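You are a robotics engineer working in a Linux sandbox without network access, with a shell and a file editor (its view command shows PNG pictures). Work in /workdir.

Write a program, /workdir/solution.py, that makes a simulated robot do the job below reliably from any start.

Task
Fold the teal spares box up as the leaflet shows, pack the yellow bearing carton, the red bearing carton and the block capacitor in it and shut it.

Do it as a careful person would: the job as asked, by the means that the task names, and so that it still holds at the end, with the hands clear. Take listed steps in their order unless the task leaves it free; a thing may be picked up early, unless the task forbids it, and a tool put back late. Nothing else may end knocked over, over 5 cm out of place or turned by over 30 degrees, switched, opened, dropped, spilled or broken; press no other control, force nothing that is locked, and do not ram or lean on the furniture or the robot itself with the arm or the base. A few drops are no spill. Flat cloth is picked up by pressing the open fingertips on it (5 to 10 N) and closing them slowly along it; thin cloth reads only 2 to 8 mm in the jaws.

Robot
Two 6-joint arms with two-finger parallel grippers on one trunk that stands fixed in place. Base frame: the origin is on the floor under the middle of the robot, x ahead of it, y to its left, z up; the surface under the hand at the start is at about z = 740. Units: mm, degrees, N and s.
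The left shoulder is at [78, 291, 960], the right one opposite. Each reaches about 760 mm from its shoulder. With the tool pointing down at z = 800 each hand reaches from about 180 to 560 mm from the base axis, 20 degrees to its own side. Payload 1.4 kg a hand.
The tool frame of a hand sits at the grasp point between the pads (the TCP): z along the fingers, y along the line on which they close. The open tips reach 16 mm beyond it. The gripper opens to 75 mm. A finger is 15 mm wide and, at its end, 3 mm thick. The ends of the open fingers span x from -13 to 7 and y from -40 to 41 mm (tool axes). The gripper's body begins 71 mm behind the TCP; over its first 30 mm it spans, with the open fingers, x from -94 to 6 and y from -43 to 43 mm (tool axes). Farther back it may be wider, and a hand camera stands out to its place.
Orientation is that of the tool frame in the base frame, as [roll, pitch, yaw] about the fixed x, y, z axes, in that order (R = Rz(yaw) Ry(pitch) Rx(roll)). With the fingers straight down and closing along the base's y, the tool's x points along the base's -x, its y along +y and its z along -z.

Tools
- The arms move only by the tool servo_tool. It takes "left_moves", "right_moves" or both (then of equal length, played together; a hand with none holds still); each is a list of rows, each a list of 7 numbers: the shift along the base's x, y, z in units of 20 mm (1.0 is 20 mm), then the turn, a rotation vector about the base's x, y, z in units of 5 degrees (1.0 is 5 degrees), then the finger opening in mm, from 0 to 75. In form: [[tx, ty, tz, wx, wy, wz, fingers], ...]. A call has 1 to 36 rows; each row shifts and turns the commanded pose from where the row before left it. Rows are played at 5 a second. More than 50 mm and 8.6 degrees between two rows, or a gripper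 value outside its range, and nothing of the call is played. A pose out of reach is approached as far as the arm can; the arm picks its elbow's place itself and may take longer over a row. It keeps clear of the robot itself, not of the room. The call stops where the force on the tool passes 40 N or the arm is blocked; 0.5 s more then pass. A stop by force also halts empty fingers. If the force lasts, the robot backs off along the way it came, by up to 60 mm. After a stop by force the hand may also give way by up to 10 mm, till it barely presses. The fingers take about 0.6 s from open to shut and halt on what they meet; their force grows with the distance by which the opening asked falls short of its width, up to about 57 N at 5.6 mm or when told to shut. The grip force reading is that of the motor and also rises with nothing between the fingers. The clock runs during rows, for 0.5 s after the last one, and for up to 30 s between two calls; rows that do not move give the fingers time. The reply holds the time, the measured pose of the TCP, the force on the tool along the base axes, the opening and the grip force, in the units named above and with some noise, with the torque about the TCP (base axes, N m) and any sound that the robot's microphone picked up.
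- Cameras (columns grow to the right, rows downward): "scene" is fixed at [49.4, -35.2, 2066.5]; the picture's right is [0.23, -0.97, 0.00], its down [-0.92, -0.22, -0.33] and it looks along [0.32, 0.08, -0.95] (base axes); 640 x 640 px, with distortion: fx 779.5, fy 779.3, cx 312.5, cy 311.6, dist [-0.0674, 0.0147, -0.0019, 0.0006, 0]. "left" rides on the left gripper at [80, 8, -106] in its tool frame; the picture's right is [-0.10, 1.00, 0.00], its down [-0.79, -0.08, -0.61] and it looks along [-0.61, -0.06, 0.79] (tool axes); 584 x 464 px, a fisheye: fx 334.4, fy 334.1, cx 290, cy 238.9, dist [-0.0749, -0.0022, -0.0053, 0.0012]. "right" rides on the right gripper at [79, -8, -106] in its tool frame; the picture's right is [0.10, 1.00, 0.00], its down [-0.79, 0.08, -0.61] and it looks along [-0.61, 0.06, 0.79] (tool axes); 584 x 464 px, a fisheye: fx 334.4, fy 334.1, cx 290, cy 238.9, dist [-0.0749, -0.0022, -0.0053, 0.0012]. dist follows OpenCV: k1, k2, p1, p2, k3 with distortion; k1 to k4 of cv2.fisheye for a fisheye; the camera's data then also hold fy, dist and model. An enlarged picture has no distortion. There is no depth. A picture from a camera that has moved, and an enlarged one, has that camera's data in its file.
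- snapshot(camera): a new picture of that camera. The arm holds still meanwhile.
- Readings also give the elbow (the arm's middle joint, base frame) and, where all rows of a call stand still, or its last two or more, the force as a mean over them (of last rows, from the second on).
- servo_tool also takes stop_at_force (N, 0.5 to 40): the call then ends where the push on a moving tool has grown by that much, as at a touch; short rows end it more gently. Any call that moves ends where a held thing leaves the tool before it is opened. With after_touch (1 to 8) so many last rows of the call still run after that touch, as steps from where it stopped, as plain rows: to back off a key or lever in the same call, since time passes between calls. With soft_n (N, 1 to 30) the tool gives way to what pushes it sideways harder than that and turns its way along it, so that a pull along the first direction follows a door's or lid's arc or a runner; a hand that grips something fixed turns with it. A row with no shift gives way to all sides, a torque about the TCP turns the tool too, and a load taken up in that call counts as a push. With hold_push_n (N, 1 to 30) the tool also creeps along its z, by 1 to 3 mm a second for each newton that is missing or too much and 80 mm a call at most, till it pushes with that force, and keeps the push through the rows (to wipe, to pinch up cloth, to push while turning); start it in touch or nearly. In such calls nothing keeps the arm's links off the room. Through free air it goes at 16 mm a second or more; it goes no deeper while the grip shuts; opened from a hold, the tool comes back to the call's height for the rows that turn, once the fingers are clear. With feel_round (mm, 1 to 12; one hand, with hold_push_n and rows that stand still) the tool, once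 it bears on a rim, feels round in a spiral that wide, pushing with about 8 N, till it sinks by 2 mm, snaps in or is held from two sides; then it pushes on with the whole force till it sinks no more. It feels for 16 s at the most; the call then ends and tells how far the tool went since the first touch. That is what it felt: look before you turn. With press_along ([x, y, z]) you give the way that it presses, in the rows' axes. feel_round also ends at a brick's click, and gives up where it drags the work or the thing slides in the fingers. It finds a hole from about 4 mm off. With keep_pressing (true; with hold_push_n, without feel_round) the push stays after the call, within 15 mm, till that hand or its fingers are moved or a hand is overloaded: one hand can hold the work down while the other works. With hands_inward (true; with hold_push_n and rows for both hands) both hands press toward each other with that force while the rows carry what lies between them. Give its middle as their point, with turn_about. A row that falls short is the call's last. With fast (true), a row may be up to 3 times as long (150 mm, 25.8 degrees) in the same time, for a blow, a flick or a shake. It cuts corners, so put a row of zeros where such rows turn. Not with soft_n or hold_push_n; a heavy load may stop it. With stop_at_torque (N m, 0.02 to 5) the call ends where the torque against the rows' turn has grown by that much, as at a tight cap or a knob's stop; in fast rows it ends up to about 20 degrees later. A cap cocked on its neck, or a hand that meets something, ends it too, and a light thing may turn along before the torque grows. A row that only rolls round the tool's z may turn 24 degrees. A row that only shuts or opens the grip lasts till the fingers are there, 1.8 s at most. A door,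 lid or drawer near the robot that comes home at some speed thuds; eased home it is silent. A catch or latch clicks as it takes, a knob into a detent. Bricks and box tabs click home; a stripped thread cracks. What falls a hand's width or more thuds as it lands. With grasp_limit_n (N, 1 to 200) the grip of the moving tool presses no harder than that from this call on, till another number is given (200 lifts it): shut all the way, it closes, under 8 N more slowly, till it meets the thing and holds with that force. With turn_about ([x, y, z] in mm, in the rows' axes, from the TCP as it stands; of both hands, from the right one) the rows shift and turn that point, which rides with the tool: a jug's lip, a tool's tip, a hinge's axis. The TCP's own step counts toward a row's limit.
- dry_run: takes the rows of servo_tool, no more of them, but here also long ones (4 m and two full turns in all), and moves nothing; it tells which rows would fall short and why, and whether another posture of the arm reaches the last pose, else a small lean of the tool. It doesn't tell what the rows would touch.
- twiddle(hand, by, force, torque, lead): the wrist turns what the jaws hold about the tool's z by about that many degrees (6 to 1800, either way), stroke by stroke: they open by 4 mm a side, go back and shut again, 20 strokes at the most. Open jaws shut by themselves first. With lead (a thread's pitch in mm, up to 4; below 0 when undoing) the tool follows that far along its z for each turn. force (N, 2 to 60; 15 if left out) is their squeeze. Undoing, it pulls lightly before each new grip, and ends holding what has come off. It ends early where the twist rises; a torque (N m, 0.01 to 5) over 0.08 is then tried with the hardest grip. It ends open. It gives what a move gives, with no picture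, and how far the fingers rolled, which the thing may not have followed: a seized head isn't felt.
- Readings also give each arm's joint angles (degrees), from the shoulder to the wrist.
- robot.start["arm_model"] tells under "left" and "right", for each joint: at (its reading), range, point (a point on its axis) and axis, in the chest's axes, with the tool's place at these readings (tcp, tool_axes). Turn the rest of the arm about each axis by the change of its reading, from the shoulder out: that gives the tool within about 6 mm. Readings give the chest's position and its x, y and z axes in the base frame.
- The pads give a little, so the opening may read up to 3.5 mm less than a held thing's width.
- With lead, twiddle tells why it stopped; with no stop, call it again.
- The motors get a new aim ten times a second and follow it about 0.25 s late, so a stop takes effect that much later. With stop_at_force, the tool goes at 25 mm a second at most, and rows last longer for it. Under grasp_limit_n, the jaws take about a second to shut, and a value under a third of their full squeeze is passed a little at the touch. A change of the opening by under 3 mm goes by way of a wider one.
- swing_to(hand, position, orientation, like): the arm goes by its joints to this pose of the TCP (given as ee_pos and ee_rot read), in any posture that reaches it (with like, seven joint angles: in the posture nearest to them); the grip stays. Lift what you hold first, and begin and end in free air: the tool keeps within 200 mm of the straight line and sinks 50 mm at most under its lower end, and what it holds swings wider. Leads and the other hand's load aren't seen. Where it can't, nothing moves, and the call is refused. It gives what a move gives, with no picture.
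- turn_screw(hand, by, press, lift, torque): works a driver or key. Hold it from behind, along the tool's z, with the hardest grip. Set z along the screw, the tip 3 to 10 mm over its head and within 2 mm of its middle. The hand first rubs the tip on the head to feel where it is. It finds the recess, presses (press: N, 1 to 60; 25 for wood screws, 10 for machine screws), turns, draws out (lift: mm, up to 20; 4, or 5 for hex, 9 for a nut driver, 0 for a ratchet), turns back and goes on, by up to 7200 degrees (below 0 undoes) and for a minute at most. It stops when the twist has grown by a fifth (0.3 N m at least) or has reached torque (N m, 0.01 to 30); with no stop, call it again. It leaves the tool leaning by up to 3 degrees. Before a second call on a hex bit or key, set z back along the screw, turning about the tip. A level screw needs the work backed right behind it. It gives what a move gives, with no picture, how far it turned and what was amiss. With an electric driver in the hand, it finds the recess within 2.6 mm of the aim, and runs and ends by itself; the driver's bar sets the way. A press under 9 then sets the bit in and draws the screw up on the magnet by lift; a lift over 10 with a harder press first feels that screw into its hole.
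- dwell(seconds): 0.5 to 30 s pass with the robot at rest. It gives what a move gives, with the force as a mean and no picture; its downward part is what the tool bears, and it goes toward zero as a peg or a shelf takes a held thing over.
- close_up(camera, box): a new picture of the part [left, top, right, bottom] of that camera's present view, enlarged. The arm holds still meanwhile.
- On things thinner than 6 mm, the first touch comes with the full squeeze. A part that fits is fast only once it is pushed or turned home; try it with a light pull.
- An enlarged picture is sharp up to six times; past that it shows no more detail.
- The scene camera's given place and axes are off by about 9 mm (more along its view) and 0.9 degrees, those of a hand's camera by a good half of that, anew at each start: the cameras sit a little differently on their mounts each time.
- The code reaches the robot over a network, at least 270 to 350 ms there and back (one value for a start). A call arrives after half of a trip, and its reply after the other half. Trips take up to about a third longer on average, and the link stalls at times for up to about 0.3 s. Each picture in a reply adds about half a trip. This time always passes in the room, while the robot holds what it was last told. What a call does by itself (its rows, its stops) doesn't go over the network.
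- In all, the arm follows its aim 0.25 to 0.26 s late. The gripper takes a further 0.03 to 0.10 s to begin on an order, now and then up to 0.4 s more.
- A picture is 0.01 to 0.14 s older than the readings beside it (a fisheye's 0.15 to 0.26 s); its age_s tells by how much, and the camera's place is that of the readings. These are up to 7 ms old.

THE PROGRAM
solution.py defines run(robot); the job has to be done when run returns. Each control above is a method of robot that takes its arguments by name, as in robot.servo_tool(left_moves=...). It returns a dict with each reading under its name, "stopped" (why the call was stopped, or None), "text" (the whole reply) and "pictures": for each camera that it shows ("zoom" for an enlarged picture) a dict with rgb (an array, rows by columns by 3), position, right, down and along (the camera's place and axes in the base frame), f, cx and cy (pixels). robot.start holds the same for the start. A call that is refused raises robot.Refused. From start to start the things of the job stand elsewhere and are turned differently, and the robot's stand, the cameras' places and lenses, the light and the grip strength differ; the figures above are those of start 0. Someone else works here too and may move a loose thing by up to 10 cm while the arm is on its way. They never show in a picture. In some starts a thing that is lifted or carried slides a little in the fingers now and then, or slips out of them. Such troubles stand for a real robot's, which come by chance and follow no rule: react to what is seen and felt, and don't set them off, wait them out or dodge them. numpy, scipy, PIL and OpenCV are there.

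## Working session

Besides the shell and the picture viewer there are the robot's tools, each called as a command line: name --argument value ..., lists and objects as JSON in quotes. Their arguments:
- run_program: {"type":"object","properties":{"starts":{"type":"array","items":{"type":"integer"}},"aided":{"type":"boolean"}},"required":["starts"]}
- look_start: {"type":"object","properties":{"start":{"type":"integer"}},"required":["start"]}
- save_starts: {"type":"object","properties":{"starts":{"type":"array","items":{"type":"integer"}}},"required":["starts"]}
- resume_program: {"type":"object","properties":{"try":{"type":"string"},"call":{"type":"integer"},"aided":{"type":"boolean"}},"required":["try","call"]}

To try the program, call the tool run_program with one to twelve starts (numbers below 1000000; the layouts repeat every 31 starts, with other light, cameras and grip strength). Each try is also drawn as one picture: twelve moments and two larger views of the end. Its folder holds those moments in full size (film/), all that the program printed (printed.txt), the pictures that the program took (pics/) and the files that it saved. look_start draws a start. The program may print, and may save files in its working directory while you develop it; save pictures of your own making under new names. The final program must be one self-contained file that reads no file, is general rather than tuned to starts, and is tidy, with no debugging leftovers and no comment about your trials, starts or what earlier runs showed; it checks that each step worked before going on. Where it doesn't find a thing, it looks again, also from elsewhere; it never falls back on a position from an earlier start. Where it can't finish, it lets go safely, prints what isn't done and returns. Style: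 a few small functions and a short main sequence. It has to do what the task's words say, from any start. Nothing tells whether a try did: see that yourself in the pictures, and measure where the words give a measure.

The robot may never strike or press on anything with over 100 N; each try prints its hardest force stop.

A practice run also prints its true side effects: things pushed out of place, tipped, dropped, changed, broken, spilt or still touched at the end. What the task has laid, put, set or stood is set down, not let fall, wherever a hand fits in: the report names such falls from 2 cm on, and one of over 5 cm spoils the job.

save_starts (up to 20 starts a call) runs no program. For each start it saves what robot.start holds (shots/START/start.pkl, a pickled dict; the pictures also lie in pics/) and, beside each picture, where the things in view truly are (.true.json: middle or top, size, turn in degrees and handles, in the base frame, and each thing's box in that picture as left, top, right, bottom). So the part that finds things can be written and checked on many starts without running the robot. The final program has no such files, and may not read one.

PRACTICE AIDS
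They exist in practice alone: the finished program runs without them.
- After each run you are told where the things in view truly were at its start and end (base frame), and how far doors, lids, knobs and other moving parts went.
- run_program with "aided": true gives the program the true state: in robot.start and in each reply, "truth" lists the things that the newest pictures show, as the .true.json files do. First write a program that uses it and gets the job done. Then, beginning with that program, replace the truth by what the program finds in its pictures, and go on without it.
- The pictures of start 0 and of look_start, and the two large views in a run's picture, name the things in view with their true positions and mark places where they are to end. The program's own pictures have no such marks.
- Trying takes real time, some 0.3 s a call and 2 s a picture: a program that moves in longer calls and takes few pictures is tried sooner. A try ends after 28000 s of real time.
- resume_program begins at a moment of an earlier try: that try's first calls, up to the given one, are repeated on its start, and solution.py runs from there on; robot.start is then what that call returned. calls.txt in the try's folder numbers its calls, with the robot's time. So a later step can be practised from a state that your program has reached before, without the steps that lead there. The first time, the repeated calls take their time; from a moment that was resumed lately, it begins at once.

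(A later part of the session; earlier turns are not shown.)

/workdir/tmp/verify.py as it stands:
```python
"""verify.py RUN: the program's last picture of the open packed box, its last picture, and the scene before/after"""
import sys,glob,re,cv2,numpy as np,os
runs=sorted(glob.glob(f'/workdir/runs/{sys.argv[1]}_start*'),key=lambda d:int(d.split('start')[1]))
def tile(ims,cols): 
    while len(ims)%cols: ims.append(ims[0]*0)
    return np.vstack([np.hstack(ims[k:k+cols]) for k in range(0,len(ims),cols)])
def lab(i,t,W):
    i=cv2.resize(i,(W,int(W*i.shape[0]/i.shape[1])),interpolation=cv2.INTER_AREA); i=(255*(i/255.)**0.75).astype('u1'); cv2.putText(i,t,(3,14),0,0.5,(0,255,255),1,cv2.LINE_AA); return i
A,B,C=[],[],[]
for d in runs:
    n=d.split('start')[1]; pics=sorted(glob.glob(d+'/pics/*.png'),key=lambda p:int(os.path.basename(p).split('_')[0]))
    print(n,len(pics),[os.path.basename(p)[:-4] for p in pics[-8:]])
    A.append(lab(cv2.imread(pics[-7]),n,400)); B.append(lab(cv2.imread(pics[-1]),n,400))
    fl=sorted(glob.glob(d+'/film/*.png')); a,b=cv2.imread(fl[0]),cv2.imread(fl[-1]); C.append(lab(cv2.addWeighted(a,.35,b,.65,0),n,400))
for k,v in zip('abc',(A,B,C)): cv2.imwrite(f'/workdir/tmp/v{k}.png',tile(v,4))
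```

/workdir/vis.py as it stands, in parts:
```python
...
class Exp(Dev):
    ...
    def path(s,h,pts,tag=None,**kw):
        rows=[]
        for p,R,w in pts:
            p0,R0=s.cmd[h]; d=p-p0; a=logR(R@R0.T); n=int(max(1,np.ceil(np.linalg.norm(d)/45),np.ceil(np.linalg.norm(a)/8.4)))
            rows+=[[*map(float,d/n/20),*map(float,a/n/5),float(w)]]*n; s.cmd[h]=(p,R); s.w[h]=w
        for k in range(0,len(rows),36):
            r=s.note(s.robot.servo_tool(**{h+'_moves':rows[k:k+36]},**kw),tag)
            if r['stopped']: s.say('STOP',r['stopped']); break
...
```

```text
truly, at the end (base frame, mm): teal spares box middle [364.0, 95.0, 741.0], turned -177.0 degrees; bearing carton middle [334.0, 108.0, 751.0], turned -85.0 degrees; teal spares box inside top [364.0, 94.0, 743.0], turned -177.0 degrees; bearing carton middle [394.0, 117.0, 751.0], turned -85.0 degrees; teal spares box wall top middle [360.0, 164.0, 790.0], turned to 89.5 degrees (shut 90.0, open 0.0); teal spares box front wall middle [360.0, 167.0, 766.0], turned to 89.4 degrees (shut 90.0, open 0.0); teal spares box inner wall middle [360.0, 160.0, 766.0], turned to 89.7 degrees (shut 90.0, open 0.0); teal spares box left front ear middle [407.0, 166.0, 766.0], turned to 89.6 degrees (shut 90.0, open 0.0); teal spares box lid middle [364.0, 88.0, 787.0], turned to 95.0 degrees (shut 90.0, open 0.0); teal spares box right side middle [287.0, 91.0, 766.0], turned to 89.7 degrees (shut 90.0, open 0.0); teal spares box right lid wing middle [293.0, 86.0, 768.0], turned to 93.6 degrees (shut 90.0, open 0.0); teal spares box left side middle [440.0, 100.0, 766.0], turned to 89.7 degrees (shut 90.0, open 0.0); teal spares box left lid wing middle [435.0, 95.0, 768.0], turned to 93.7 degrees (shut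 90.0, open 0.0); teal spares box back wall middle [368.0, 23.0, 766.0], turned to 87.5 degrees (shut 90.0, open 0.0); teal spares box left back ear middle [417.0, 30.0, 766.0], turned to 89.4 degrees (shut 90.0, open 0.0); box leaflet middle [686.0, 277.0, 873.0], turned -93.0 degrees
truly, parts that move: teal spares box left side turns from 90 (shut) to 0 (open) degrees: -0 at the start, -0 to 146.8 on the way, 89.7 at the end; teal spares box right back ear turns from 90 (shut) to 0 (open) degrees: 0 at the start, -18.3 to 154.8 on the way, 89.4 at the end; teal spares box left back ear turns from 90 (shut) to 0 (open) degrees: 0 at the start, -28.1 to 154.8 on the way, 89.4 at the end; teal spares box left front ear turns from 90 (shut) to 0 (open) degrees: -0 at the start, -28.1 to 155.3 on the way, 89.6 at the end; teal spares box right side turns from 90 (shut) to 0 (open) degrees: -0 at the start, -0 to 142.7 on the way, 89.7 at the end; teal spares box right lid wing turns from 90 (shut) to 0 (open) degrees: 0 at the start, 0 to 171.9 on the way, 93.6 at the end; teal spares box back wall turns from 90 (shut) to 0 (open) degrees: -0 at the start, -4.2 to 90.5 on the way, 87.5 at the end; teal spares box front wall turns from 90 (shut) to 0 (open) degrees: -0 at the start, -1.3 to 90.7 on the way, 89.4 at the end

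start 1029: the program ran to its end; ended at 987 s after 442 calls; force stops 0; side effects: none; picture: runs/071_start1029/film.png
truly, at the start (base frame, mm): teal spares box middle [363.0, -48.0, 741.0], turned -108.0 degrees; bearing carton middle [486.0, 194.0, 748.0], turned -75.0 degrees; teal spares box inside top [364.0, -49.0, 743.0], turned -108.0 degrees; bearing carton middle [450.0, 261.0, 748.0], turned -13.0 degrees; block capacitor middle [470.0, -304.0, 750.0], turned 48.0 degrees; teal spares box right side middle [331.0, -144.0, 741.0], turned to -0.0 degrees (shut 90.0, open 0.0); teal spares box right back ear middle [421.0, -173.0, 741.0], turned to 0.0 degrees (shut 90.0, open 0.0); teal spares box back wall middle [454.0, -78.0, 741.0], turned to -0.0 degrees (shut 90.0, open 0.0); teal spares box right front ear middle [238.0, -113.0, 741.0], turned to -0.0 degrees (shut 90.0, open 0.0); teal spares box right lid wing middle [514.0, -193.0, 741.0], turned to 0.0 degrees (shut 90.0, open 0.0); teal spares box front wall middle [272.0, -18.0, 741.0], turned to -0.0 degrees (shut 90.0, open 0.0); teal spares box lid middle [539.0, -107.0, 741.0], turned to 0.0 degrees (shut 90.0, open 0.0); teal spares box wall top middle [246.0, -9.0, 741.0], turned to -0.0 degrees (shut 90.0, open 0.0); teal spares box left side middle [394.0, 48.0, 741.0], turned to -0.0 degrees (shut 90.0, open 0.0); teal spares box inner wall middle [220.0, -1.0, 741.0], turned to 0.0 degrees (shut 90.0, open 0.0); teal spares box left back ear middle [485.0, 17.0, 741.0], turned to 0.0 degrees (shut 90.0, open 0.0)
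truly, at the end (base frame, mm): teal spares box middle [363.0, 96.0, 741.0], turned -174.0 degrees; bearing carton middle [330.0, 112.0, 751.0], turned -172.0 degrees; teal spares box inside top [363.0, 94.0, 743.0], turned -174.0 degrees; teal spares box wall top middle [356.0, 164.0, 790.0], turned to 88.4 degrees (shut 90.0, open 0.0); teal spares box front wall middle [356.0, 167.0, 766.0], turned to 89.4 degrees (shut 90.0, open 0.0); teal spares box inner wall middle [357.0, 160.0, 766.0], turned to 90.7 degrees (shut 90.0, open 0.0); teal spares box lid flap middle [357.0, 156.0, 768.0], turned to 86.2 degrees (shut 90.0, open 0.0); teal spares box left front ear middle [404.0, 168.0, 766.0], turned to 89.6 degrees (shut 90.0, open 0.0); teal spares box lid middle [364.0, 89.0, 788.0], turned to 93.4 degrees (shut 90.0, open 0.0); teal spares box right lid wing middle [292.0, 84.0, 770.0], turned to 90.6 degrees (shut 90.0, open 0.0); teal spares box right side middle [287.0, 88.0, 766.0], turned to 89.4 degrees (shut 90.0, open 0.0); teal spares box left lid wing middle [435.0, 98.0, 770.0], turned to 92.4 degrees (shut 90.0, open 0.0); teal spares box left side middle [440.0, 103.0, 766.0], turned to 89.4 degrees (shut 90.0, open 0.0); teal spares box right back ear middle [321.0, 23.0, 766.0], turned to 89.4 degrees (shut 90.0, open 0.0); teal spares box back wall middle [370.0, 23.0, 766.0], turned to 87.4 degrees (shut 90.0, open 0.0); teal spares box left back ear middle [420.0, 32.0, 766.0], turned to 89.4 degrees (shut 90.0, open 0.0)
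truly, parts that move: teal spares box right side turns from 90 (shut) to 0 (open) degrees: -0 at the start, -0 to 141.7 on the way, 89.4 at the end; teal spares box right back ear turns from 90 (shut) to 0 (open) degrees: 0 at the start, -14.9 to 155.3 on the way, 89.4 at the end; teal spares box back wall turns from 90 (shut) to 0 (open) degrees: -0 at the start, -1.6 to 90.5 on the way, 87.4 at the end; teal spares box right front ear turns from 90 (shut) to 0 (open) degrees: -0 at the start, -14.9 to 155.4 on the way, 89.6 at the end; teal spares box right lid wing turns from 90 (shut) to 0 (open) degrees: 0 at the start, 0 to 171.3 on the way, 90.6 at the end; teal spares box front wall turns from 90 (shut) to 0 (open) degrees: -0 at the start, -1.9 to 90.7 on the way, 89.4 at the end; teal spares box lid turns from 90 (shut) to 0 (open) degrees: 0 at the start, -0.2 to 93.4 on the way, 93.4 at the end; teal spares box wall top turns from 90 (shut) to 0 (open) degrees: -0 at the start, -0.3 to 97.6 on the way, 88.4 at the end

start 1032: the program ran to its end; ended at 1160 s after 544 calls; force stops 1, the hardest at 40 N; side effects: none; picture: runs/071_start1032/film.png
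truly, at the start (base frame, mm): teal spares box middle [306.0, -44.0, 741.0], turned -174.0 degrees; bearing carton middle [220.0, 192.0, 748.0], turned -89.0 degrees; teal spares box inside top [306.0, -45.0, 743.0], turned -174.0 degrees; bearing carton middle [538.0, 162.0, 748.0], turned 14.0 degrees; block capacitor middle [430.0, -473.0, 750.0], turned 19.0 degrees; teal spares box lid middle [325.0, -229.0, 741.0], turned to 0.0 degrees (shut 90.0, open 0.0); teal spares box back wall middle [316.0, -139.0, 741.0], turned to -0.0 degrees (shut 90.0, open 0.0); teal spares box left lid wing middle [415.0, -223.0, 741.0], turned to 0.0 degrees (shut 90.0, open 0.0); teal spares box right lid wing middle [236.0, -241.0, 741.0], turned to 0.0 degrees (shut 90.0, open 0.0); teal spares box lid flap middle [334.0, -314.0, 741.0], turned to 0.0 degrees (shut 90.0, open 0.0); teal spares box left back ear middle [416.0, -128.0, 741.0], turned to 0.0 degrees (shut 90.0, open 0.0); teal spares box right back ear middle [216.0, -149.0, 741.0], turned to 0.0 degrees (shut 90.0, open 0.0); teal spares box inner wall middle [290.0, 106.0, 741.0], turned to 0.0 degrees (shut 90.0, open 0.0); teal spares box wall top middle [293.0, 79.0, 741.0], turned to -0.0 degrees (shut 90.0, open 0.0); teal spares box front wall middle [296.0, 52.0, 741.0], turned to -0.0 degrees (shut 90.0, open 0.0); teal spares box right front ear middle [196.0, 43.0, 741.0], turned to -0.0 degrees (shut 90.0, open 0.0)
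truly, at the end (base frame, mm): teal spares box middle [347.0, 72.0, 741.0], turned -176.0 degrees; teal spares box inside top [347.0, 70.0, 743.0], turned -176.0 degrees; bearing carton middle [372.0, 93.0, 751.0], turned -86.0 degrees; teal spares box wall top middle [342.0, 140.0, 790.0], turned to 88.1 degrees (shut 90.0, open 0.0); teal spares box front wall middle [342.0, 143.0, 766.0], turned to 89.4 degrees (shut 90.0, open 0.0); teal spares box inner wall middle [342.0, 136.0, 766.0], turned to 91.1 degrees (shut 90.0, open 0.0); teal spares box left front ear middle [390.0, 143.0, 766.0], turned to 89.6 degrees (shut 90.0, open 0.0); teal spares box lid middle [348.0, 65.0, 789.0], turned to 92.6 degrees (shut 90.0, open 0.0); teal spares box right lid wing middle [277.0, 62.0, 771.0], turned to 93.4 degrees (shut 90.0, open 0.0); teal spares box right side middle [270.0, 66.0, 766.0], turned to 89.2 degrees (shut 90.0, open 0.0); teal spares box left side middle [424.0, 77.0, 766.0], turned to 89.2 degrees (shut 90.0, open 0.0); teal spares box right back ear middle [302.0, 0.0, 766.0], turned to 89.4 degrees (shut 90.0, open 0.0); teal spares box back wall middle [352.0, -1.0, 766.0], turned to 87.4 degrees (shut 90.0, open 0.0); teal spares box left back ear middle [402.0, 7.0, 766.0], turned to 89.4 degrees (shut 90.0, open 0.0); box leaflet middle [695.0, 235.0, 873.0], turned -89.0 degrees
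truly, parts that move: teal spares box lid turns from 90 (shut) to 0 (open) degrees: 0 at the start, -0.3 to 92.7 on the way, 92.6 at the end; teal spares box back wall turns from 90 (shut) to 0 (open) degrees: -0 at the start, -1.6 to 90.5 on the way, 87.4 at the end; teal spares box left lid wing turns from 90 (shut) to 0 (open) degrees: 0 at the start, 0 to 172 on the way, 93.3 at the end; teal spares box right lid wing turns from 90 (shut) to 0 (open) degrees: 0 at the start, 0 to 171.7 on the way, 93.4 at the end; teal spares box lid flap turns from 90 (shut) to 0 (open) degrees: 0 at the start, 0 to 112 on the way, 86.9 at the end; teal spares box left back ear turns from 90 (shut) to 0 (open) degrees: 0 at the start, -25.8 to 154.8 on the way, 89.4 at the end; teal spares box right back ear turns from 90 (shut) to 0 (open) degrees: 0 at the start, -13.8 to 155.2 on the way, 89.4 at the end; teal spares box inner wall turns from 90 (shut) to 0 (open) degrees: 0 at the start, 0 to 107.8 on the way, 91.1 at the end

start 1041: the program ran to its end; ended at 978 s after 433 calls; force stops 0; side effects: none; picture: runs/071_start1041/film.png
truly, at the start (base frame, mm): teal spares box middle [343.0, -24.0, 741.0], turned 166.0 degrees; bearing carton middle [475.0, 174.0, 748.0], turned -21.0 degrees; teal spares box inside top [342.0, -25.0, 743.0], turned 166.0 degrees; bearing carton middle [595.0, 101.0, 748.0], turned 10.0 degrees; block capacitor middle [723.0, -255.0, 750.0], turned 32.0 degrees; teal spares box right front ear middle [268.0, 95.0, 741.0], turned to -0.0 degrees (shut 90.0, open 0.0); teal spares box wall top middle [372.0, 96.0, 741.0], turned to -0.0 degrees (shut 90.0, open 0.0); teal spares box inner wall middle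 [379.0, 122.0, 741.0], turned to 0.0 degrees (shut 90.0, open 0.0); teal spares box front wall middle [366.0, 69.0, 741.0], turned to -0.0 degrees (shut 90.0, open 0.0); teal spares box back wall middle [320.0, -117.0, 741.0], turned to -0.0 degrees (shut 90.0, open 0.0); teal spares box lid middle [299.0, -205.0, 741.0], turned to -0.0 degrees (shut 90.0, open 0.0); teal spares box right side middle [245.0, 0.0, 741.0], turned to -0.0 degrees (shut 90.0, open 0.0); teal spares box right back ear middle [223.0, -92.0, 741.0], turned to 0.0 degrees (shut 90.0, open 0.0); teal spares box left back ear middle [418.0, -140.0, 741.0], turned to 0.0 degrees (shut 90.0, open 0.0); teal spares box right lid wing middle [210.0, -186.0, 741.0], turned to 0.0 degrees (shut 90.0, open 0.0); teal spares box left lid wing middle [385.0, -229.0, 741.0], turned to 0.0 degrees (shut 90.0, open 0.0)
truly, at the end (base frame, mm): teal spares box middle [357.0, 93.0, 741.0], turned -174.0 degrees; bearing carton middle [323.0, 109.0, 751.0], turned 5.0 degrees; teal spares box inside top [357.0, 91.0, 743.0], turned -174.0 degrees; teal spares box wall top middle [350.0, 161.0, 790.0], turned to 88.5 degrees (shut 90.0, open 0.0); teal spares box front wall middle [350.0, 164.0, 766.0], turned to 89.4 degrees (shut 90.0, open 0.0); teal spares box inner wall middle [351.0, 157.0, 766.0], turned to 90.7 degrees (shut 90.0, open 0.0); teal spares box right front ear middle [303.0, 156.0, 766.0], turned to 89.6 degrees (shut 90.0, open 0.0); teal spares box lid flap middle [351.0, 153.0, 766.0], turned to 85.5 degrees (shut 90.0, open 0.0); teal spares box left front ear middle [398.0, 165.0, 766.0], turned to 89.6 degrees (shut 90.0, open 0.0); teal spares box lid middle [358.0, 86.0,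 788.0], turned to 94.1 degrees (shut 90.0, open 0.0); teal spares box right side middle [281.0, 85.0, 766.0], turned to 89.5 degrees (shut 90.0, open 0.0); teal spares box right lid wing middle [287.0, 81.0, 769.0], turned to 93.3 degrees (shut 90.0, open 0.0); teal spares box left side middle [433.0, 100.0, 766.0], turned to 89.5 degrees (shut 90.0, open 0.0); teal spares box right back ear middle [314.0, 20.0, 766.0], turned to 89.4 degrees (shut 90.0, open 0.0); teal spares box back wall middle [364.0, 20.0, 766.0], turned to 87.5 degrees (shut 90.0, open 0.0); teal spares box left back ear middle [413.0, 29.0, 766.0], turned to 89.4 degrees (shut 90.0, open 0.0)
truly, parts that move: teal spares box right front ear turns from 90 (shut) to 0 (open) degrees: -0 at the start, -22.2 to 155.8 on the way, 89.6 at the end; teal spares box wall top turns from 90 (shut) to 0 (open) degrees: -0 at the start, -0.3 to 97.3 on the way, 88.5 at the end; teal spares box inner wall turns from 90 (shut) to 0 (open) degrees: 0 at the start, 0 to 111.3 on the way, 90.7 at the end; teal spares box front wall turns from 90 (shut) to 0 (open) degrees: -0 at the start, -0.2 to 90.6 on the way, 89.4 at the end; teal spares box back wall turns from 90 (shut) to 0 (open) degrees: -0 at the start, -0.9 to 90.5 on the way, 87.5 at the end; teal spares box lid turns from 90 (shut) to 0 (open) degrees: -0 at the start, -0.3 to 94.2 on the way, 94.1 at the end; teal spares box right side turns from 90 (shut) to 0 (open) degrees: -0 at the start, -0 to 144 on the way, 89.5 at the end; teal spares box right back ear turns from 90 (shut) to 0 (open) degrees: 0 at the start, -19.7 to 155.4 on the way, 89.4 at the end

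start 1048: the program ran to its end; ended at 979 s after 432 calls; force stops 0; side effects: none; picture: runs/071_start1048/film.png
truly, at the start (base frame, mm): teal spares box middle [415.0, 31.0, 741.0], turned -110.0 degrees; bearing carton middle [606.0, 188.0, 748.0], turned 129.0 degrees; teal spares box inside top [417.0, 30.0, 743.0], turned -110.0 degrees; bearing carton middle [510.0, 224.0, 748.0], turned -103.0 degrees; block capacitor middle [733.0, -196.0, 750.0], turned 12.0 degrees; teal spares box left front ear middle [358.0, 159.0, 741.0], turned to -0.0 degrees (shut 90.0, open 0.0); teal spares box right front ear middle [289.0, -30.0, 741.0], turned to -0.0 degrees (shut 90.0, open 0.0); teal spares box right side middle [381.0, -64.0, 741.0], turned to -0.0 degrees (shut 90.0, open 0.0); teal spares box left side middle [450.0, 125.0, 741.0], turned to -0.0 degrees (shut 90.0, open 0.0); teal spares box front wall middle [325.0, 64.0, 741.0], turned to -0.0 degrees (shut 90.0, open 0.0); teal spares box wall top middle [300.0, 73.0, 741.0], turned to -0.0 degrees (shut 90.0, open 0.0); teal spares box inner wall middle [274.0, 82.0, 741.0], turned to -0.0 degrees (shut 90.0, open 0.0); teal spares box right back ear middle [470.0, -96.0, 741.0], turned to 0.0 degrees (shut 90.0, open 0.0); teal spares box left back ear middle [539.0, 92.0, 741.0], turned to 0.0 degrees (shut 90.0, open 0.0); teal spares box back wall middle [505.0, -2.0, 741.0], turned to -0.0 degrees (shut 90.0, open 0.0); teal spares box right lid wing middle [562.0, -119.0, 741.0], turned to 0.0 degrees (shut 90.0, open 0.0)
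truly, at the end (base frame, mm): teal spares box middle [343.0, 77.0, 741.0], turned 180.0 degrees; bearing carton middle [313.0, 93.0, 751.0], turned 91.0 degrees; teal spares box inside top [343.0, 75.0, 743.0], turned 180.0 degrees; bearing carton middle [372.0, 96.0, 751.0], turned -179.0 degrees; teal spares box wall top middle [343.0, 145.0, 790.0], turned to 88.9 degrees (shut 90.0, open 0.0); teal spares box front wall middle [343.0, 148.0, 766.0], turned to 89.4 degrees (shut 90.0, open 0.0); teal spares box right front ear middle [296.0, 145.0, 766.0], turned to 89.6 degrees (shut 90.0, open 0.0); teal spares box inner wall middle [343.0, 141.0, 766.0], turned to 90.2 degrees (shut 90.0, open 0.0); teal spares box left front ear middle [391.0, 145.0, 766.0], turned to 89.6 degrees (shut 90.0, open 0.0); teal spares box lid middle [343.0, 69.0, 788.0], turned to 93.7 degrees (shut 90.0, open 0.0); teal spares box right side middle [266.0, 77.0, 766.0], turned to 89.4 degrees (shut 90.0, open 0.0); teal spares box right lid wing middle [272.0, 72.0, 770.0], turned to 93.5 degrees (shut 90.0, open 0.0); teal spares box left lid wing middle [415.0, 72.0, 770.0], turned to 90.3 degrees (shut 90.0, open 0.0); teal spares box left side middle [420.0, 76.0, 766.0], turned to 89.4 degrees (shut 90.0, open 0.0); teal spares box right back ear middle [293.0, 8.0, 766.0], turned to 89.4 degrees (shut 90.0, open 0.0); teal spares box back wall middle [343.0, 4.0, 766.0], turned to 87.4 degrees (shut 90.0, open 0.0)
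truly, parts that move: teal spares box left front ear turns from 90 (shut) to 0 (open) degrees: -0 at the start, -24.2 to 154.3 on the way, 89.6 at the end; teal spares box right front ear turns from 90 (shut) to 0 (open) degrees: -0 at the start, -18.8 to 155.6 on the way, 89.6 at the end; teal spares box right side turns from 90 (shut) to 0 (open) degrees: -0 at the start, -0.1 to 142.8 on the way, 89.4 at the end; teal spares box left side turns from 90 (shut) to 0 (open) degrees: -0 at the start, -0 to 144.9 on the way, 89.4 at the end; teal spares box front wall turns from 90 (shut) to 0 (open) degrees: -0 at the start, -0.1 to 90.6 on the way, 89.4 at the end; teal spares box wall top turns from 90 (shut) to 0 (open) degrees: -0 at the start, -0.3 to 97.3 on the way, 88.9 at the end; teal spares box inner wall turns from 90 (shut) to 0 (open) degrees: -0 at the start, -0 to 110.8 on the way, 90.2 at the end; teal spares box right back ear turns from 90 (shut) to 0 (open) degrees: 0 at the start, -16.7 to 155.7 on the way, 89.4 at the end

start 1053: the program ran to its end; ended at 980 s after 431 calls; force stops 0; side effects: none; picture: runs/071_start1053/film.png
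truly, at the start (base frame, mm): teal spares box middle [319.0, -86.0, 741.0], turned -103.0 degrees; bearing carton middle [411.0, 148.0, 748.0], turned -113.0 degrees; teal spares box inside top [320.0, -86.0, 743.0], turned -103.0 degrees; bearing carton middle [548.0, 320.0, 748.0], turned 16.0 degrees; block capacitor middle [657.0, -267.0, 750.0], turned 81.0 degrees; teal spares box right back ear middle [389.0, -206.0, 741.0], turned to 0.0 degrees (shut 90.0, open 0.0); teal spares box right side middle [296.0, -184.0, 741.0], turned to -0.0 degrees (shut 90.0, open 0.0); teal spares box back wall middle [412.0, -108.0, 741.0], turned to -0.0 degrees (shut 90.0, open 0.0); teal spares box right lid wing middle [483.0, -217.0, 741.0], turned to 0.0 degrees (shut 90.0, open 0.0); teal spares box lid middle [500.0, -128.0, 741.0], turned to -0.0 degrees (shut 90.0, open 0.0); teal spares box right front ear middle [201.0, -162.0, 741.0], turned to -0.0 degrees (shut 90.0, open 0.0); teal spares box front wall middle [225.0, -64.0, 741.0], turned to -0.0 degrees (shut 90.0, open 0.0); teal spares box left back ear middle [434.0, -10.0, 741.0], turned to 0.0 degrees (shut 90.0, open 0.0); teal spares box left side middle [342.0, 12.0, 741.0], turned to -0.0 degrees (shut 90.0, open 0.0); teal spares box wall top middle [199.0, -58.0, 741.0], turned to -0.0 degrees (shut 90.0, open 0.0); teal spares box left lid wing middle [524.0, -41.0, 741.0], turned to 0.0 degrees (shut 90.0, open 0.0)
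truly, at the end (base frame, mm): teal spares box middle [357.0, 90.0, 741.0], turned -175.0 degrees; teal spares box inside top [357.0, 88.0, 743.0], turned -175.0 degrees; teal spares box wall top middle [351.0, 158.0, 790.0], turned to 88.0 degrees (shut 90.0, open 0.0); teal spares box front wall middle [351.0, 162.0, 766.0], turned to 89.4 degrees (shut 90.0, open 0.0); teal spares box inner wall middle [351.0, 155.0, 766.0], turned to 91.1 degrees (shut 90.0, open 0.0); teal spares box lid flap middle [352.0, 150.0, 769.0], turned to 86.6 degrees (shut 90.0, open 0.0); teal spares box left front ear middle [398.0, 162.0, 766.0], turned to 89.6 degrees (shut 90.0, open 0.0); teal spares box lid middle [357.0, 83.0, 789.0], turned to 93.0 degrees (shut 90.0, open 0.0); teal spares box right lid wing middle [286.0, 80.0, 771.0], turned to 92.9 degrees (shut 90.0, open 0.0); teal spares box right side middle [280.0, 84.0, 766.0], turned to 89.4 degrees (shut 90.0, open 0.0); teal spares box left lid wing middle [428.0, 92.0, 771.0], turned to 92.8 degrees (shut 90.0, open 0.0); teal spares box left side middle [433.0, 97.0, 766.0], turned to 89.3 degrees (shut 90.0, open 0.0); teal spares box right back ear middle [313.0, 18.0, 766.0], turned to 89.4 degrees (shut 90.0, open 0.0); teal spares box back wall middle [363.0, 18.0, 766.0], turned to 87.4 degrees (shut 90.0, open 0.0); teal spares box left back ear middle [412.0, 26.0, 766.0], turned to 89.4 degrees (shut 90.0, open 0.0); box leaflet middle [755.0, 234.0, 873.0], turned -90.0 degrees
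truly, parts that move: teal spares box right back ear turns from 90 (shut) to 0 (open) degrees: 0 at the start, -17.5 to 155.4 on the way, 89.4 at the end; teal spares box right side turns from 90 (shut) to 0 (open) degrees: -0 at the start, -0 to 143 on the way, 89.4 at the end; teal spares box back wall turns from 90 (shut) to 0 (open) degrees: -0 at the start, -2.4 to 90.5 on the way, 87.4 at the end; teal spares box right lid wing turns from 90 (shut) to 0 (open) degrees: 0 at the start, 0 to 169.6 on the way, 92.9 at the end; teal spares box lid turns from 90 (shut) to 0 (open) degrees: -0 at the start, -0.3 to 93.1 on the way, 93 at the end; teal spares box right front ear turns from 90 (shut) to 0 (open) degrees: -0 at the start, -19.3 to 154.7 on the way, 89.6 at the end; teal spares box front wall turns from 90 (shut) to 0 (open) degrees: -0 at the start, -3.1 to 90.7 on the way, 89.4 at the end; teal spares box left back ear turns from 90 (shut) to 0 (open) degrees: 0 at the start, -21.3 to 154.3 on the way, 89.4 at the end

start 1079: the program ran to its end; ended at 960 s after 431 calls; force stops 0; side effects: none; picture: runs/071_start1079/film.png
truly, at the start (base frame, mm): teal spares box middle [415.0, 31.0, 741.0], turned -110.0 degrees; bearing carton middle [606.0, 188.0, 748.0], turned 129.0 degrees; teal spares box inside top [417.0, 30.0, 743.0], turned -110.0 degrees; bearing carton middle [510.0, 224.0, 748.0], turned -103.0 degrees; block capacitor middle [733.0, -196.0, 750.0], turned 12.0 degrees; teal spares box right front ear middle [289.0, -30.0, 741.0], turned to -0.0 degrees (shut 90.0, open 0.0); teal spares box right side middle [381.0, -64.0, 741.0], turned to -0.0 degrees (shut 90.0, open 0.0); teal spares box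 left front ear middle [358.0, 159.0, 741.0], turned to -0.0 degrees (shut 90.0, open 0.0); teal spares box inner wall middle [274.0, 82.0, 741.0], turned to -0.0 degrees (shut 90.0, open 0.0); teal spares box wall top middle [300.0, 73.0, 741.0], turned to -0.0 degrees (shut 90.0, open 0.0); teal spares box front wall middle [325.0, 64.0, 741.0], turned to -0.0 degrees (shut 90.0, open 0.0); teal spares box right back ear middle [470.0, -96.0, 741.0], turned to 0.0 degrees (shut 90.0, open 0.0); teal spares box left side middle [450.0, 125.0, 741.0], turned to -0.0 degrees (shut 90.0, open 0.0); teal spares box back wall middle [505.0, -2.0, 741.0], turned to -0.0 degrees (shut 90.0, open 0.0); teal spares box right lid wing middle [562.0, -119.0, 741.0], turned to 0.0 degrees (shut 90.0, open 0.0); teal spares box left back ear middle [539.0, 92.0, 741.0], turned to 0.0 degrees (shut 90.0, open 0.0)
truly, at the end (base frame, mm): teal spares box middle [343.0, 76.0, 741.0], turned -177.0 degrees; bearing carton middle [308.0, 92.0, 751.0], turned -87.0 degrees; bearing carton middle [366.0, 92.0, 751.0], turned -177.0 degrees; teal spares box wall top middle [340.0, 145.0, 790.0], turned to 89.1 degrees (shut 90.0, open 0.0); teal spares box front wall middle [340.0, 148.0, 766.0], turned to 89.4 degrees (shut 90.0, open 0.0); teal spares box inner wall middle [340.0, 141.0, 766.0], turned to 90.1 degrees (shut 90.0, open 0.0); teal spares box left front ear middle [387.0, 147.0, 766.0], turned to 89.6 degrees (shut 90.0, open 0.0); teal spares box lid middle [343.0, 69.0, 787.0], turned to 94.6 degrees (shut 90.0, open 0.0); teal spares box right side middle [266.0, 73.0, 766.0], turned to 89.6 degrees (shut 90.0, open 0.0); teal spares box right lid wing middle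 [272.0, 68.0, 769.0], turned to 91.9 degrees (shut 90.0, open 0.0); teal spares box left side middle [420.0, 80.0, 766.0], turned to 89.6 degrees (shut 90.0, open 0.0); teal spares box left lid wing middle [414.0, 75.0, 769.0], turned to 93.6 degrees (shut 90.0, open 0.0); teal spares box right back ear middle [296.0, 6.0, 766.0], turned to 89.4 degrees (shut 90.0, open 0.0); teal spares box back wall middle [346.0, 4.0, 766.0], turned to 87.5 degrees (shut 90.0, open 0.0); teal spares box left back ear middle [396.0, 10.0, 766.0], turned to 89.4 degrees (shut 90.0, open 0.0)
truly, parts that move: teal spares box right front ear turns from 90 (shut) to 0 (open) degrees: -0 at the start, -18.2 to 155 on the way, 89.6 at the end; teal spares box right side turns from 90 (shut) to 0 (open) degrees: -0 at the start, -0.1 to 142.6 on the way, 89.6 at the end; teal spares box left front ear turns from 90 (shut) to 0 (open) degrees: -0 at the start, -25.4 to 150.6 on the way, 89.6 at the end; teal spares box inner wall turns from 90 (shut) to 0 (open) degrees: -0 at the start, -0 to 110.7 on the way, 90.1 at the end; teal spares box wall top turns from 90 (shut) to 0 (open) degrees: -0 at the start, -0.3 to 97.5 on the way, 89.1 at the end; teal spares box front wall turns from 90 (shut) to 0 (open) degrees: -0 at the start, -1.3 to 90.6 on the way, 89.4 at the end; teal spares box right back ear turns from 90 (shut) to 0 (open) degrees: 0 at the start, -17.7 to 155.8 on the way, 89.4 at the end; teal spares box left side turns from 90 (shut) to 0 (open) degrees: -0 at the start, -0 to 145.3 on the way, 89.6 at the end
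```

```bash
cd /workdir; wc -c runs/071_*/printed.txt | tail -1; python3 tmp/verify.py 071 | cut -c1-9 | tr '\n' ';'; echo; for s in 1028 1032; do grep -iE "stop|swing" runs/071_start$s/calls.txt | head -8 | cut -c1-120 | tr '\n' ';'; echo; done; for d in runs/071_*; do echo -n "${d: -4}:$(grep -c dwell $d/calls.txt) "; done
```

```text
0 total
1023 88 [;1024 93 [;1025 89 [;1026 98 [;1027 87 [;1028 90 [;1029 83 [;1032 112 ;1041 81 [;1048 83 [;1053 82 [;1079 82 [;
1 1.5 s swing_to;2 2.6 s swing_to;223 518.9 s swing_to;224 520.0 s swing_to;
1 1.4 s swing_to;2 2.4 s swing_to;385 807.7 s swing_to;386 808.7 s swing_to;
1023:15 1024:18 1025:16 1026:19 1027:14 1028:17 1029:13 1032:26 1041:14 1048:16 1053:12 1079:15 
```

View /workdir/tmp/va.png

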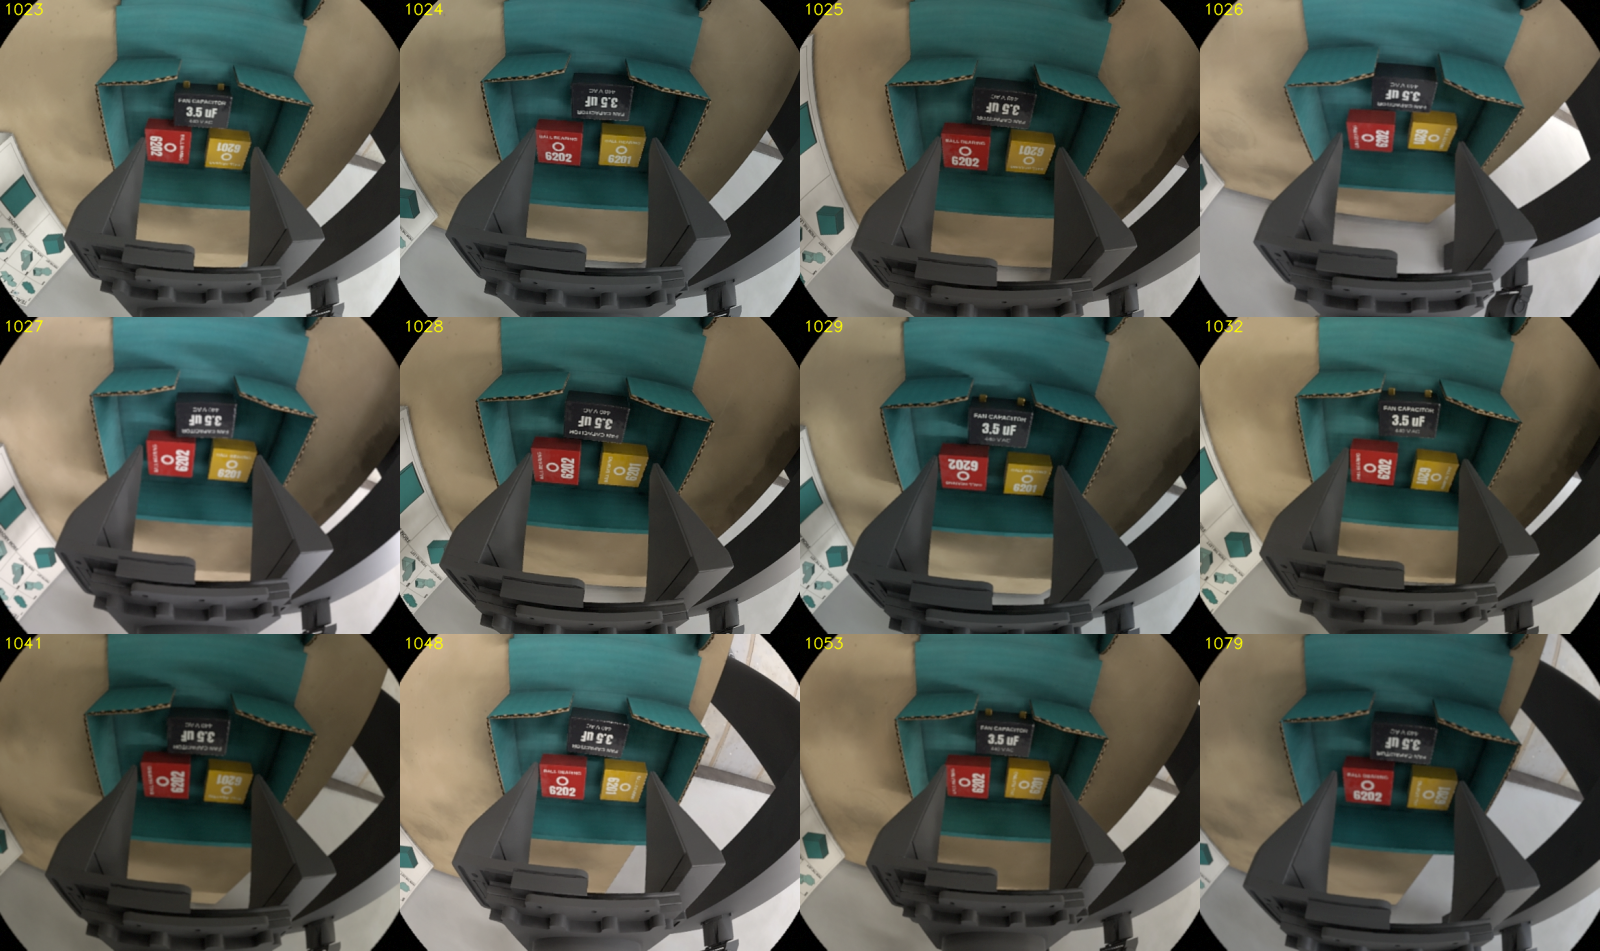

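View /workdir/tmp/vb.png

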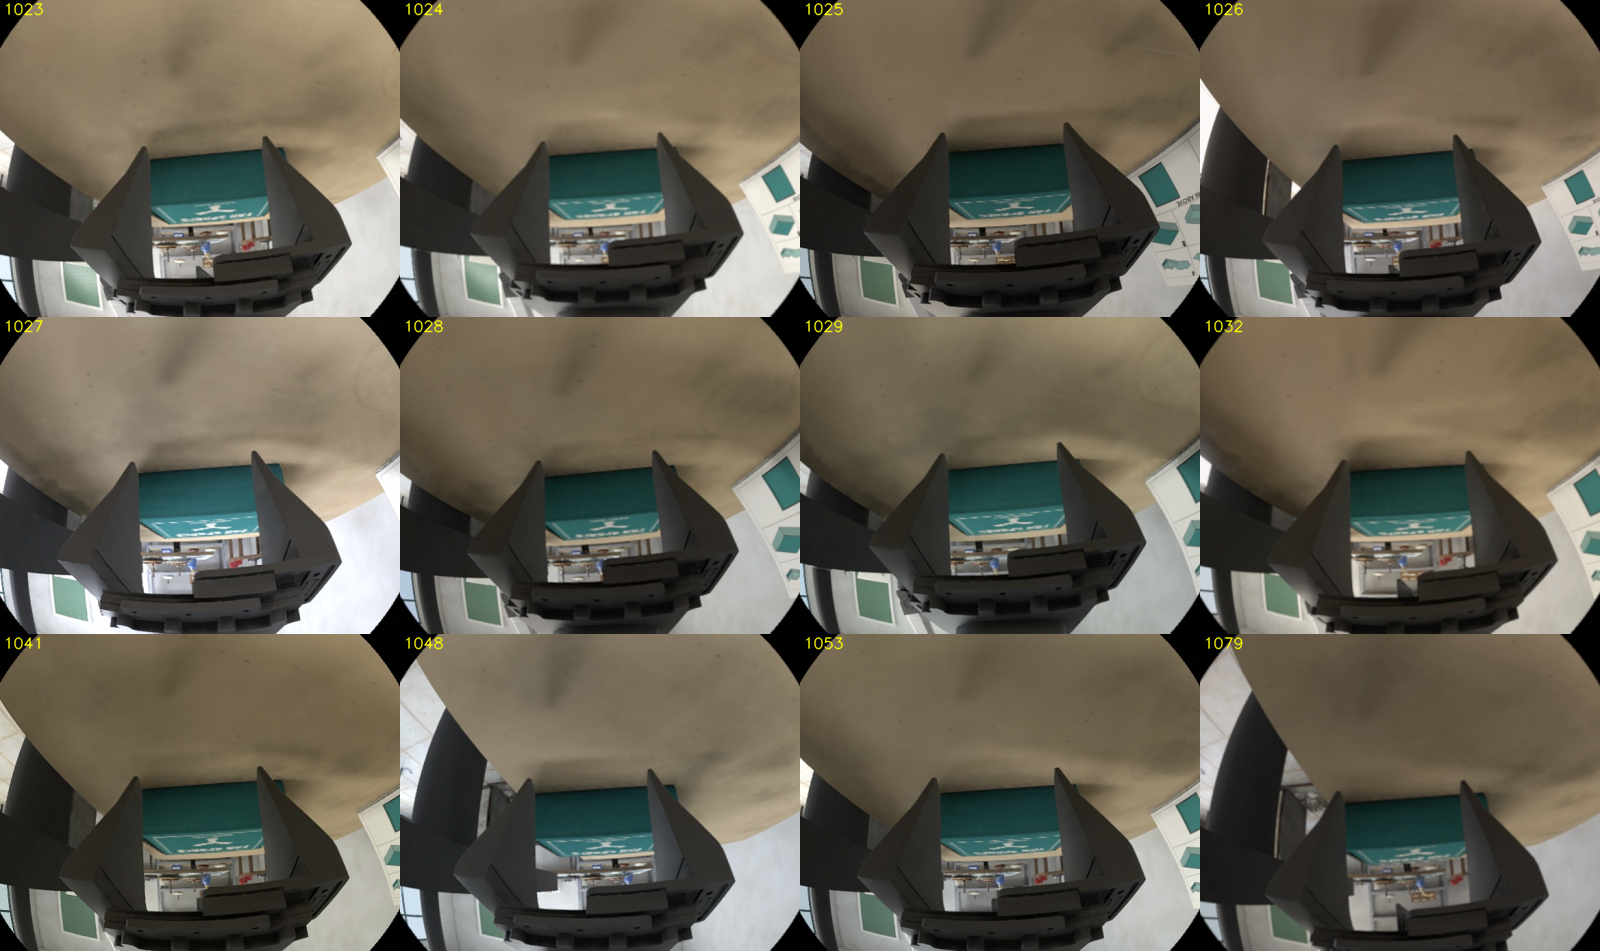

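View /workdir/tmp/vc.png

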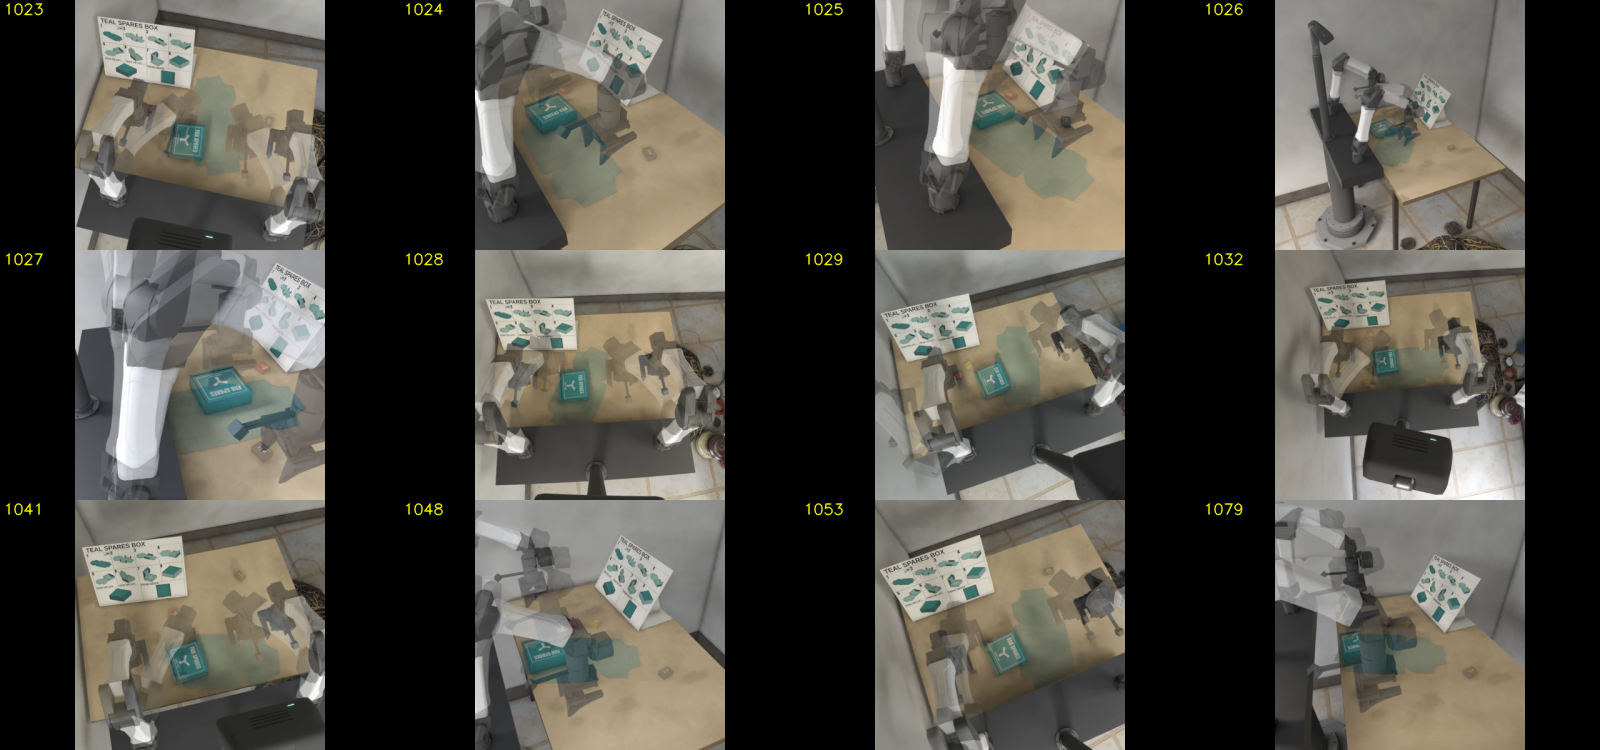

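```bash
cd /workdir; python3 - <<'E'
import glob,re
for d in sorted(glob.glob('runs/071_*')):
    s=''.join({'servo_tool':'m','snapshot':'p','dwell':'d','close_up':'z','swing_to':'W'}[l.split()[3]] for l in open(d+'/calls.txt') if len(l.split())>3 and l[0].isdigit())
    s=s.replace('dp','L'); parts=re.split('(L)',s)
    o=' '.join(('…' if len(p)>22 else re.sub('m+',lambda m:str(len(m[0])),p)) for p in parts if p).replace(' L','L')
    print(d[-4:],o)
E
python3 - <<'E'
import glob,cv2,numpy as np,os
out=[]
for s,n in (('1028',226),('1032',388)):
    f=sorted(glob.glob(f'/workdir/runs/071_start{s}/pics/*.png')); k=[int(os.path.basename(x).split('_')[0]) for x in f]; i=np.searchsorted(k,n)
    row=[]
    for x in f[i-3:i+2]:
        im=cv2.resize((255*(cv2.imread(x)/255.)**.75).astype('u1'),(292,232)); cv2.putText(im,s+' '+os.path.basename(x)[:-4],(3,14),0,.5,(0,255,255)); row.append(im)
    out.append(np.hstack(row))
cv2.imwrite('/workdir/tmp/a.png',np.vstack(out))
E
```

```text
1023 WW1z1zp1z1zpLL 1L 1L 1L 8L 1L 8L …L 5p4L 1L 4p4L 1L 4p4L …L 2
1024 WW1z1zp2z1zp1L 8L 1L 8L 1L 1L 8L …L 5WW1pLL 1L 1L 4p4L 1p1L 4p4L 1L 4p4L …L 2
1025 WW1z1zp2z1zp1L 8L 1L 8L 1L 1L 8L …L 5p4L 1L 5L 2L 4p4L 1L 4p4L …L 2
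1026 WW1z1z1zp2z1zpLL 1L 1L 1L 1L 1L 8L 1L 8L 1L 8L …L 4p4L 2L 5p4L 1L 4p4L …L 2
1027 WW1z1zp1z1zp1L 1L 5L 1L 8L 1L 8L …L 4p4L 1L 4p4L 1L 4p4L …L 2
1028 WW1z1zp1z1zpLL 1L 1L 1L 8L 1L 8L 1L 8L …L 5p4L 1L 4p4L 1L 4p4L …L 2
1029 WW1z1zp1z1zp1L 8L 1L 8L …L 5p4L 1L 4p4L 1L 5L 1L 4p4L …L 2
1032 WW1z1zp2z1zpLL 1L 1L 1L 1L 1L 1L 1L 1L 1L 1L 1L 1L 1L 1L 1L 1L 8L …L 5p4L 1L 4p4L 1L 4p4L …L 2
1041 WW1z1zp2z1zp1L 8L 1L 8L 1L 1L 8L …L 4p4L 1L 4p4L 1L 4p4L …L 2
1048 WW1z1zp1z1zp1L 8L 1L 1L 8L …L 4p4L 1L 1L 4p4L 1LLL 2L 4p4L …L 2
1053 WW1z1zp2z1zp1L 8L 1L 8L …L 4p4L 1L 1L 4p4L 1L 4p4L …L 2
1079 WW1z1zp1z1zp1L 1L 8L 1L 2L 1L 8L …L 5p4L 1L 1L 4p4L 1L 4p4L …L 2
```

View /workdir/tmp/a.png

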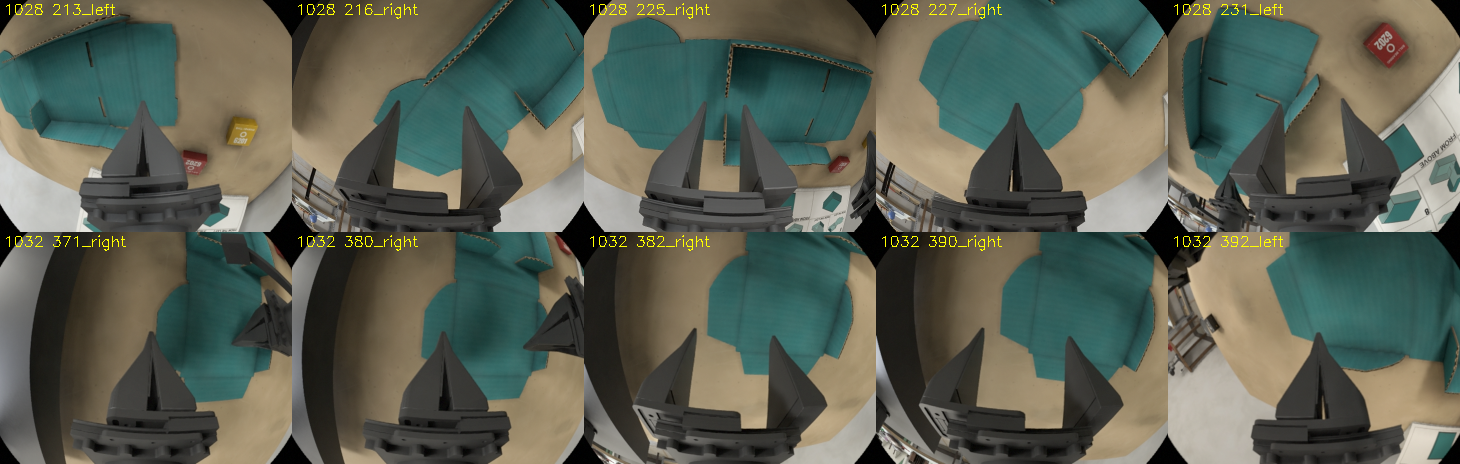

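```bash
cd /workdir; cat > tmp/events.py <<'E'
import glob,cv2,numpy as np,os,re,sys
out=[]
for d in sorted(glob.glob(f'/workdir/runs/{sys.argv[1]}_*')):
    s=''.join({'servo_tool':'m','snapshot':'p','dwell':'d','close_up':'p','swing_to':'W'}[l.split()[3]] for l in open(d+'/calls.txt') if len(l.split())>3 and l[0].isdigit())
    f=[x for x in sorted(glob.glob(d+'/pics/*.png')) if not os.path.basename(x).startswith('000')]
    assert len(f)==s.count('p'),(len(f),s.count('p'))
    for m in re.finditer('(?<=m)WW|(?<=dp)m{5}(?=dp)|(?<=mdp)dpdp',s):
        i=s[:m.start()].count('p'); row=[]
        for x in f[i-1:i+3]:
            im=cv2.resize((255*(cv2.imread(x)/255.)**.75).astype('u1'),(234,186)); cv2.putText(im,d[-4:]+' '+os.path.basename(x)[:5]+' '+m[0],(3,14),0,.5,(0,255,255)); row.append(im)
        out.append(np.hstack(row))
out+=[0*out[0]]*(len(out)%2); cv2.imwrite('/workdir/tmp/a.png',np.vstack([np.hstack(out[i:i+2]) for i in range(0,len(out),2)]))
E
python3 tmp/events.py 071
```

```text
(no output)
```

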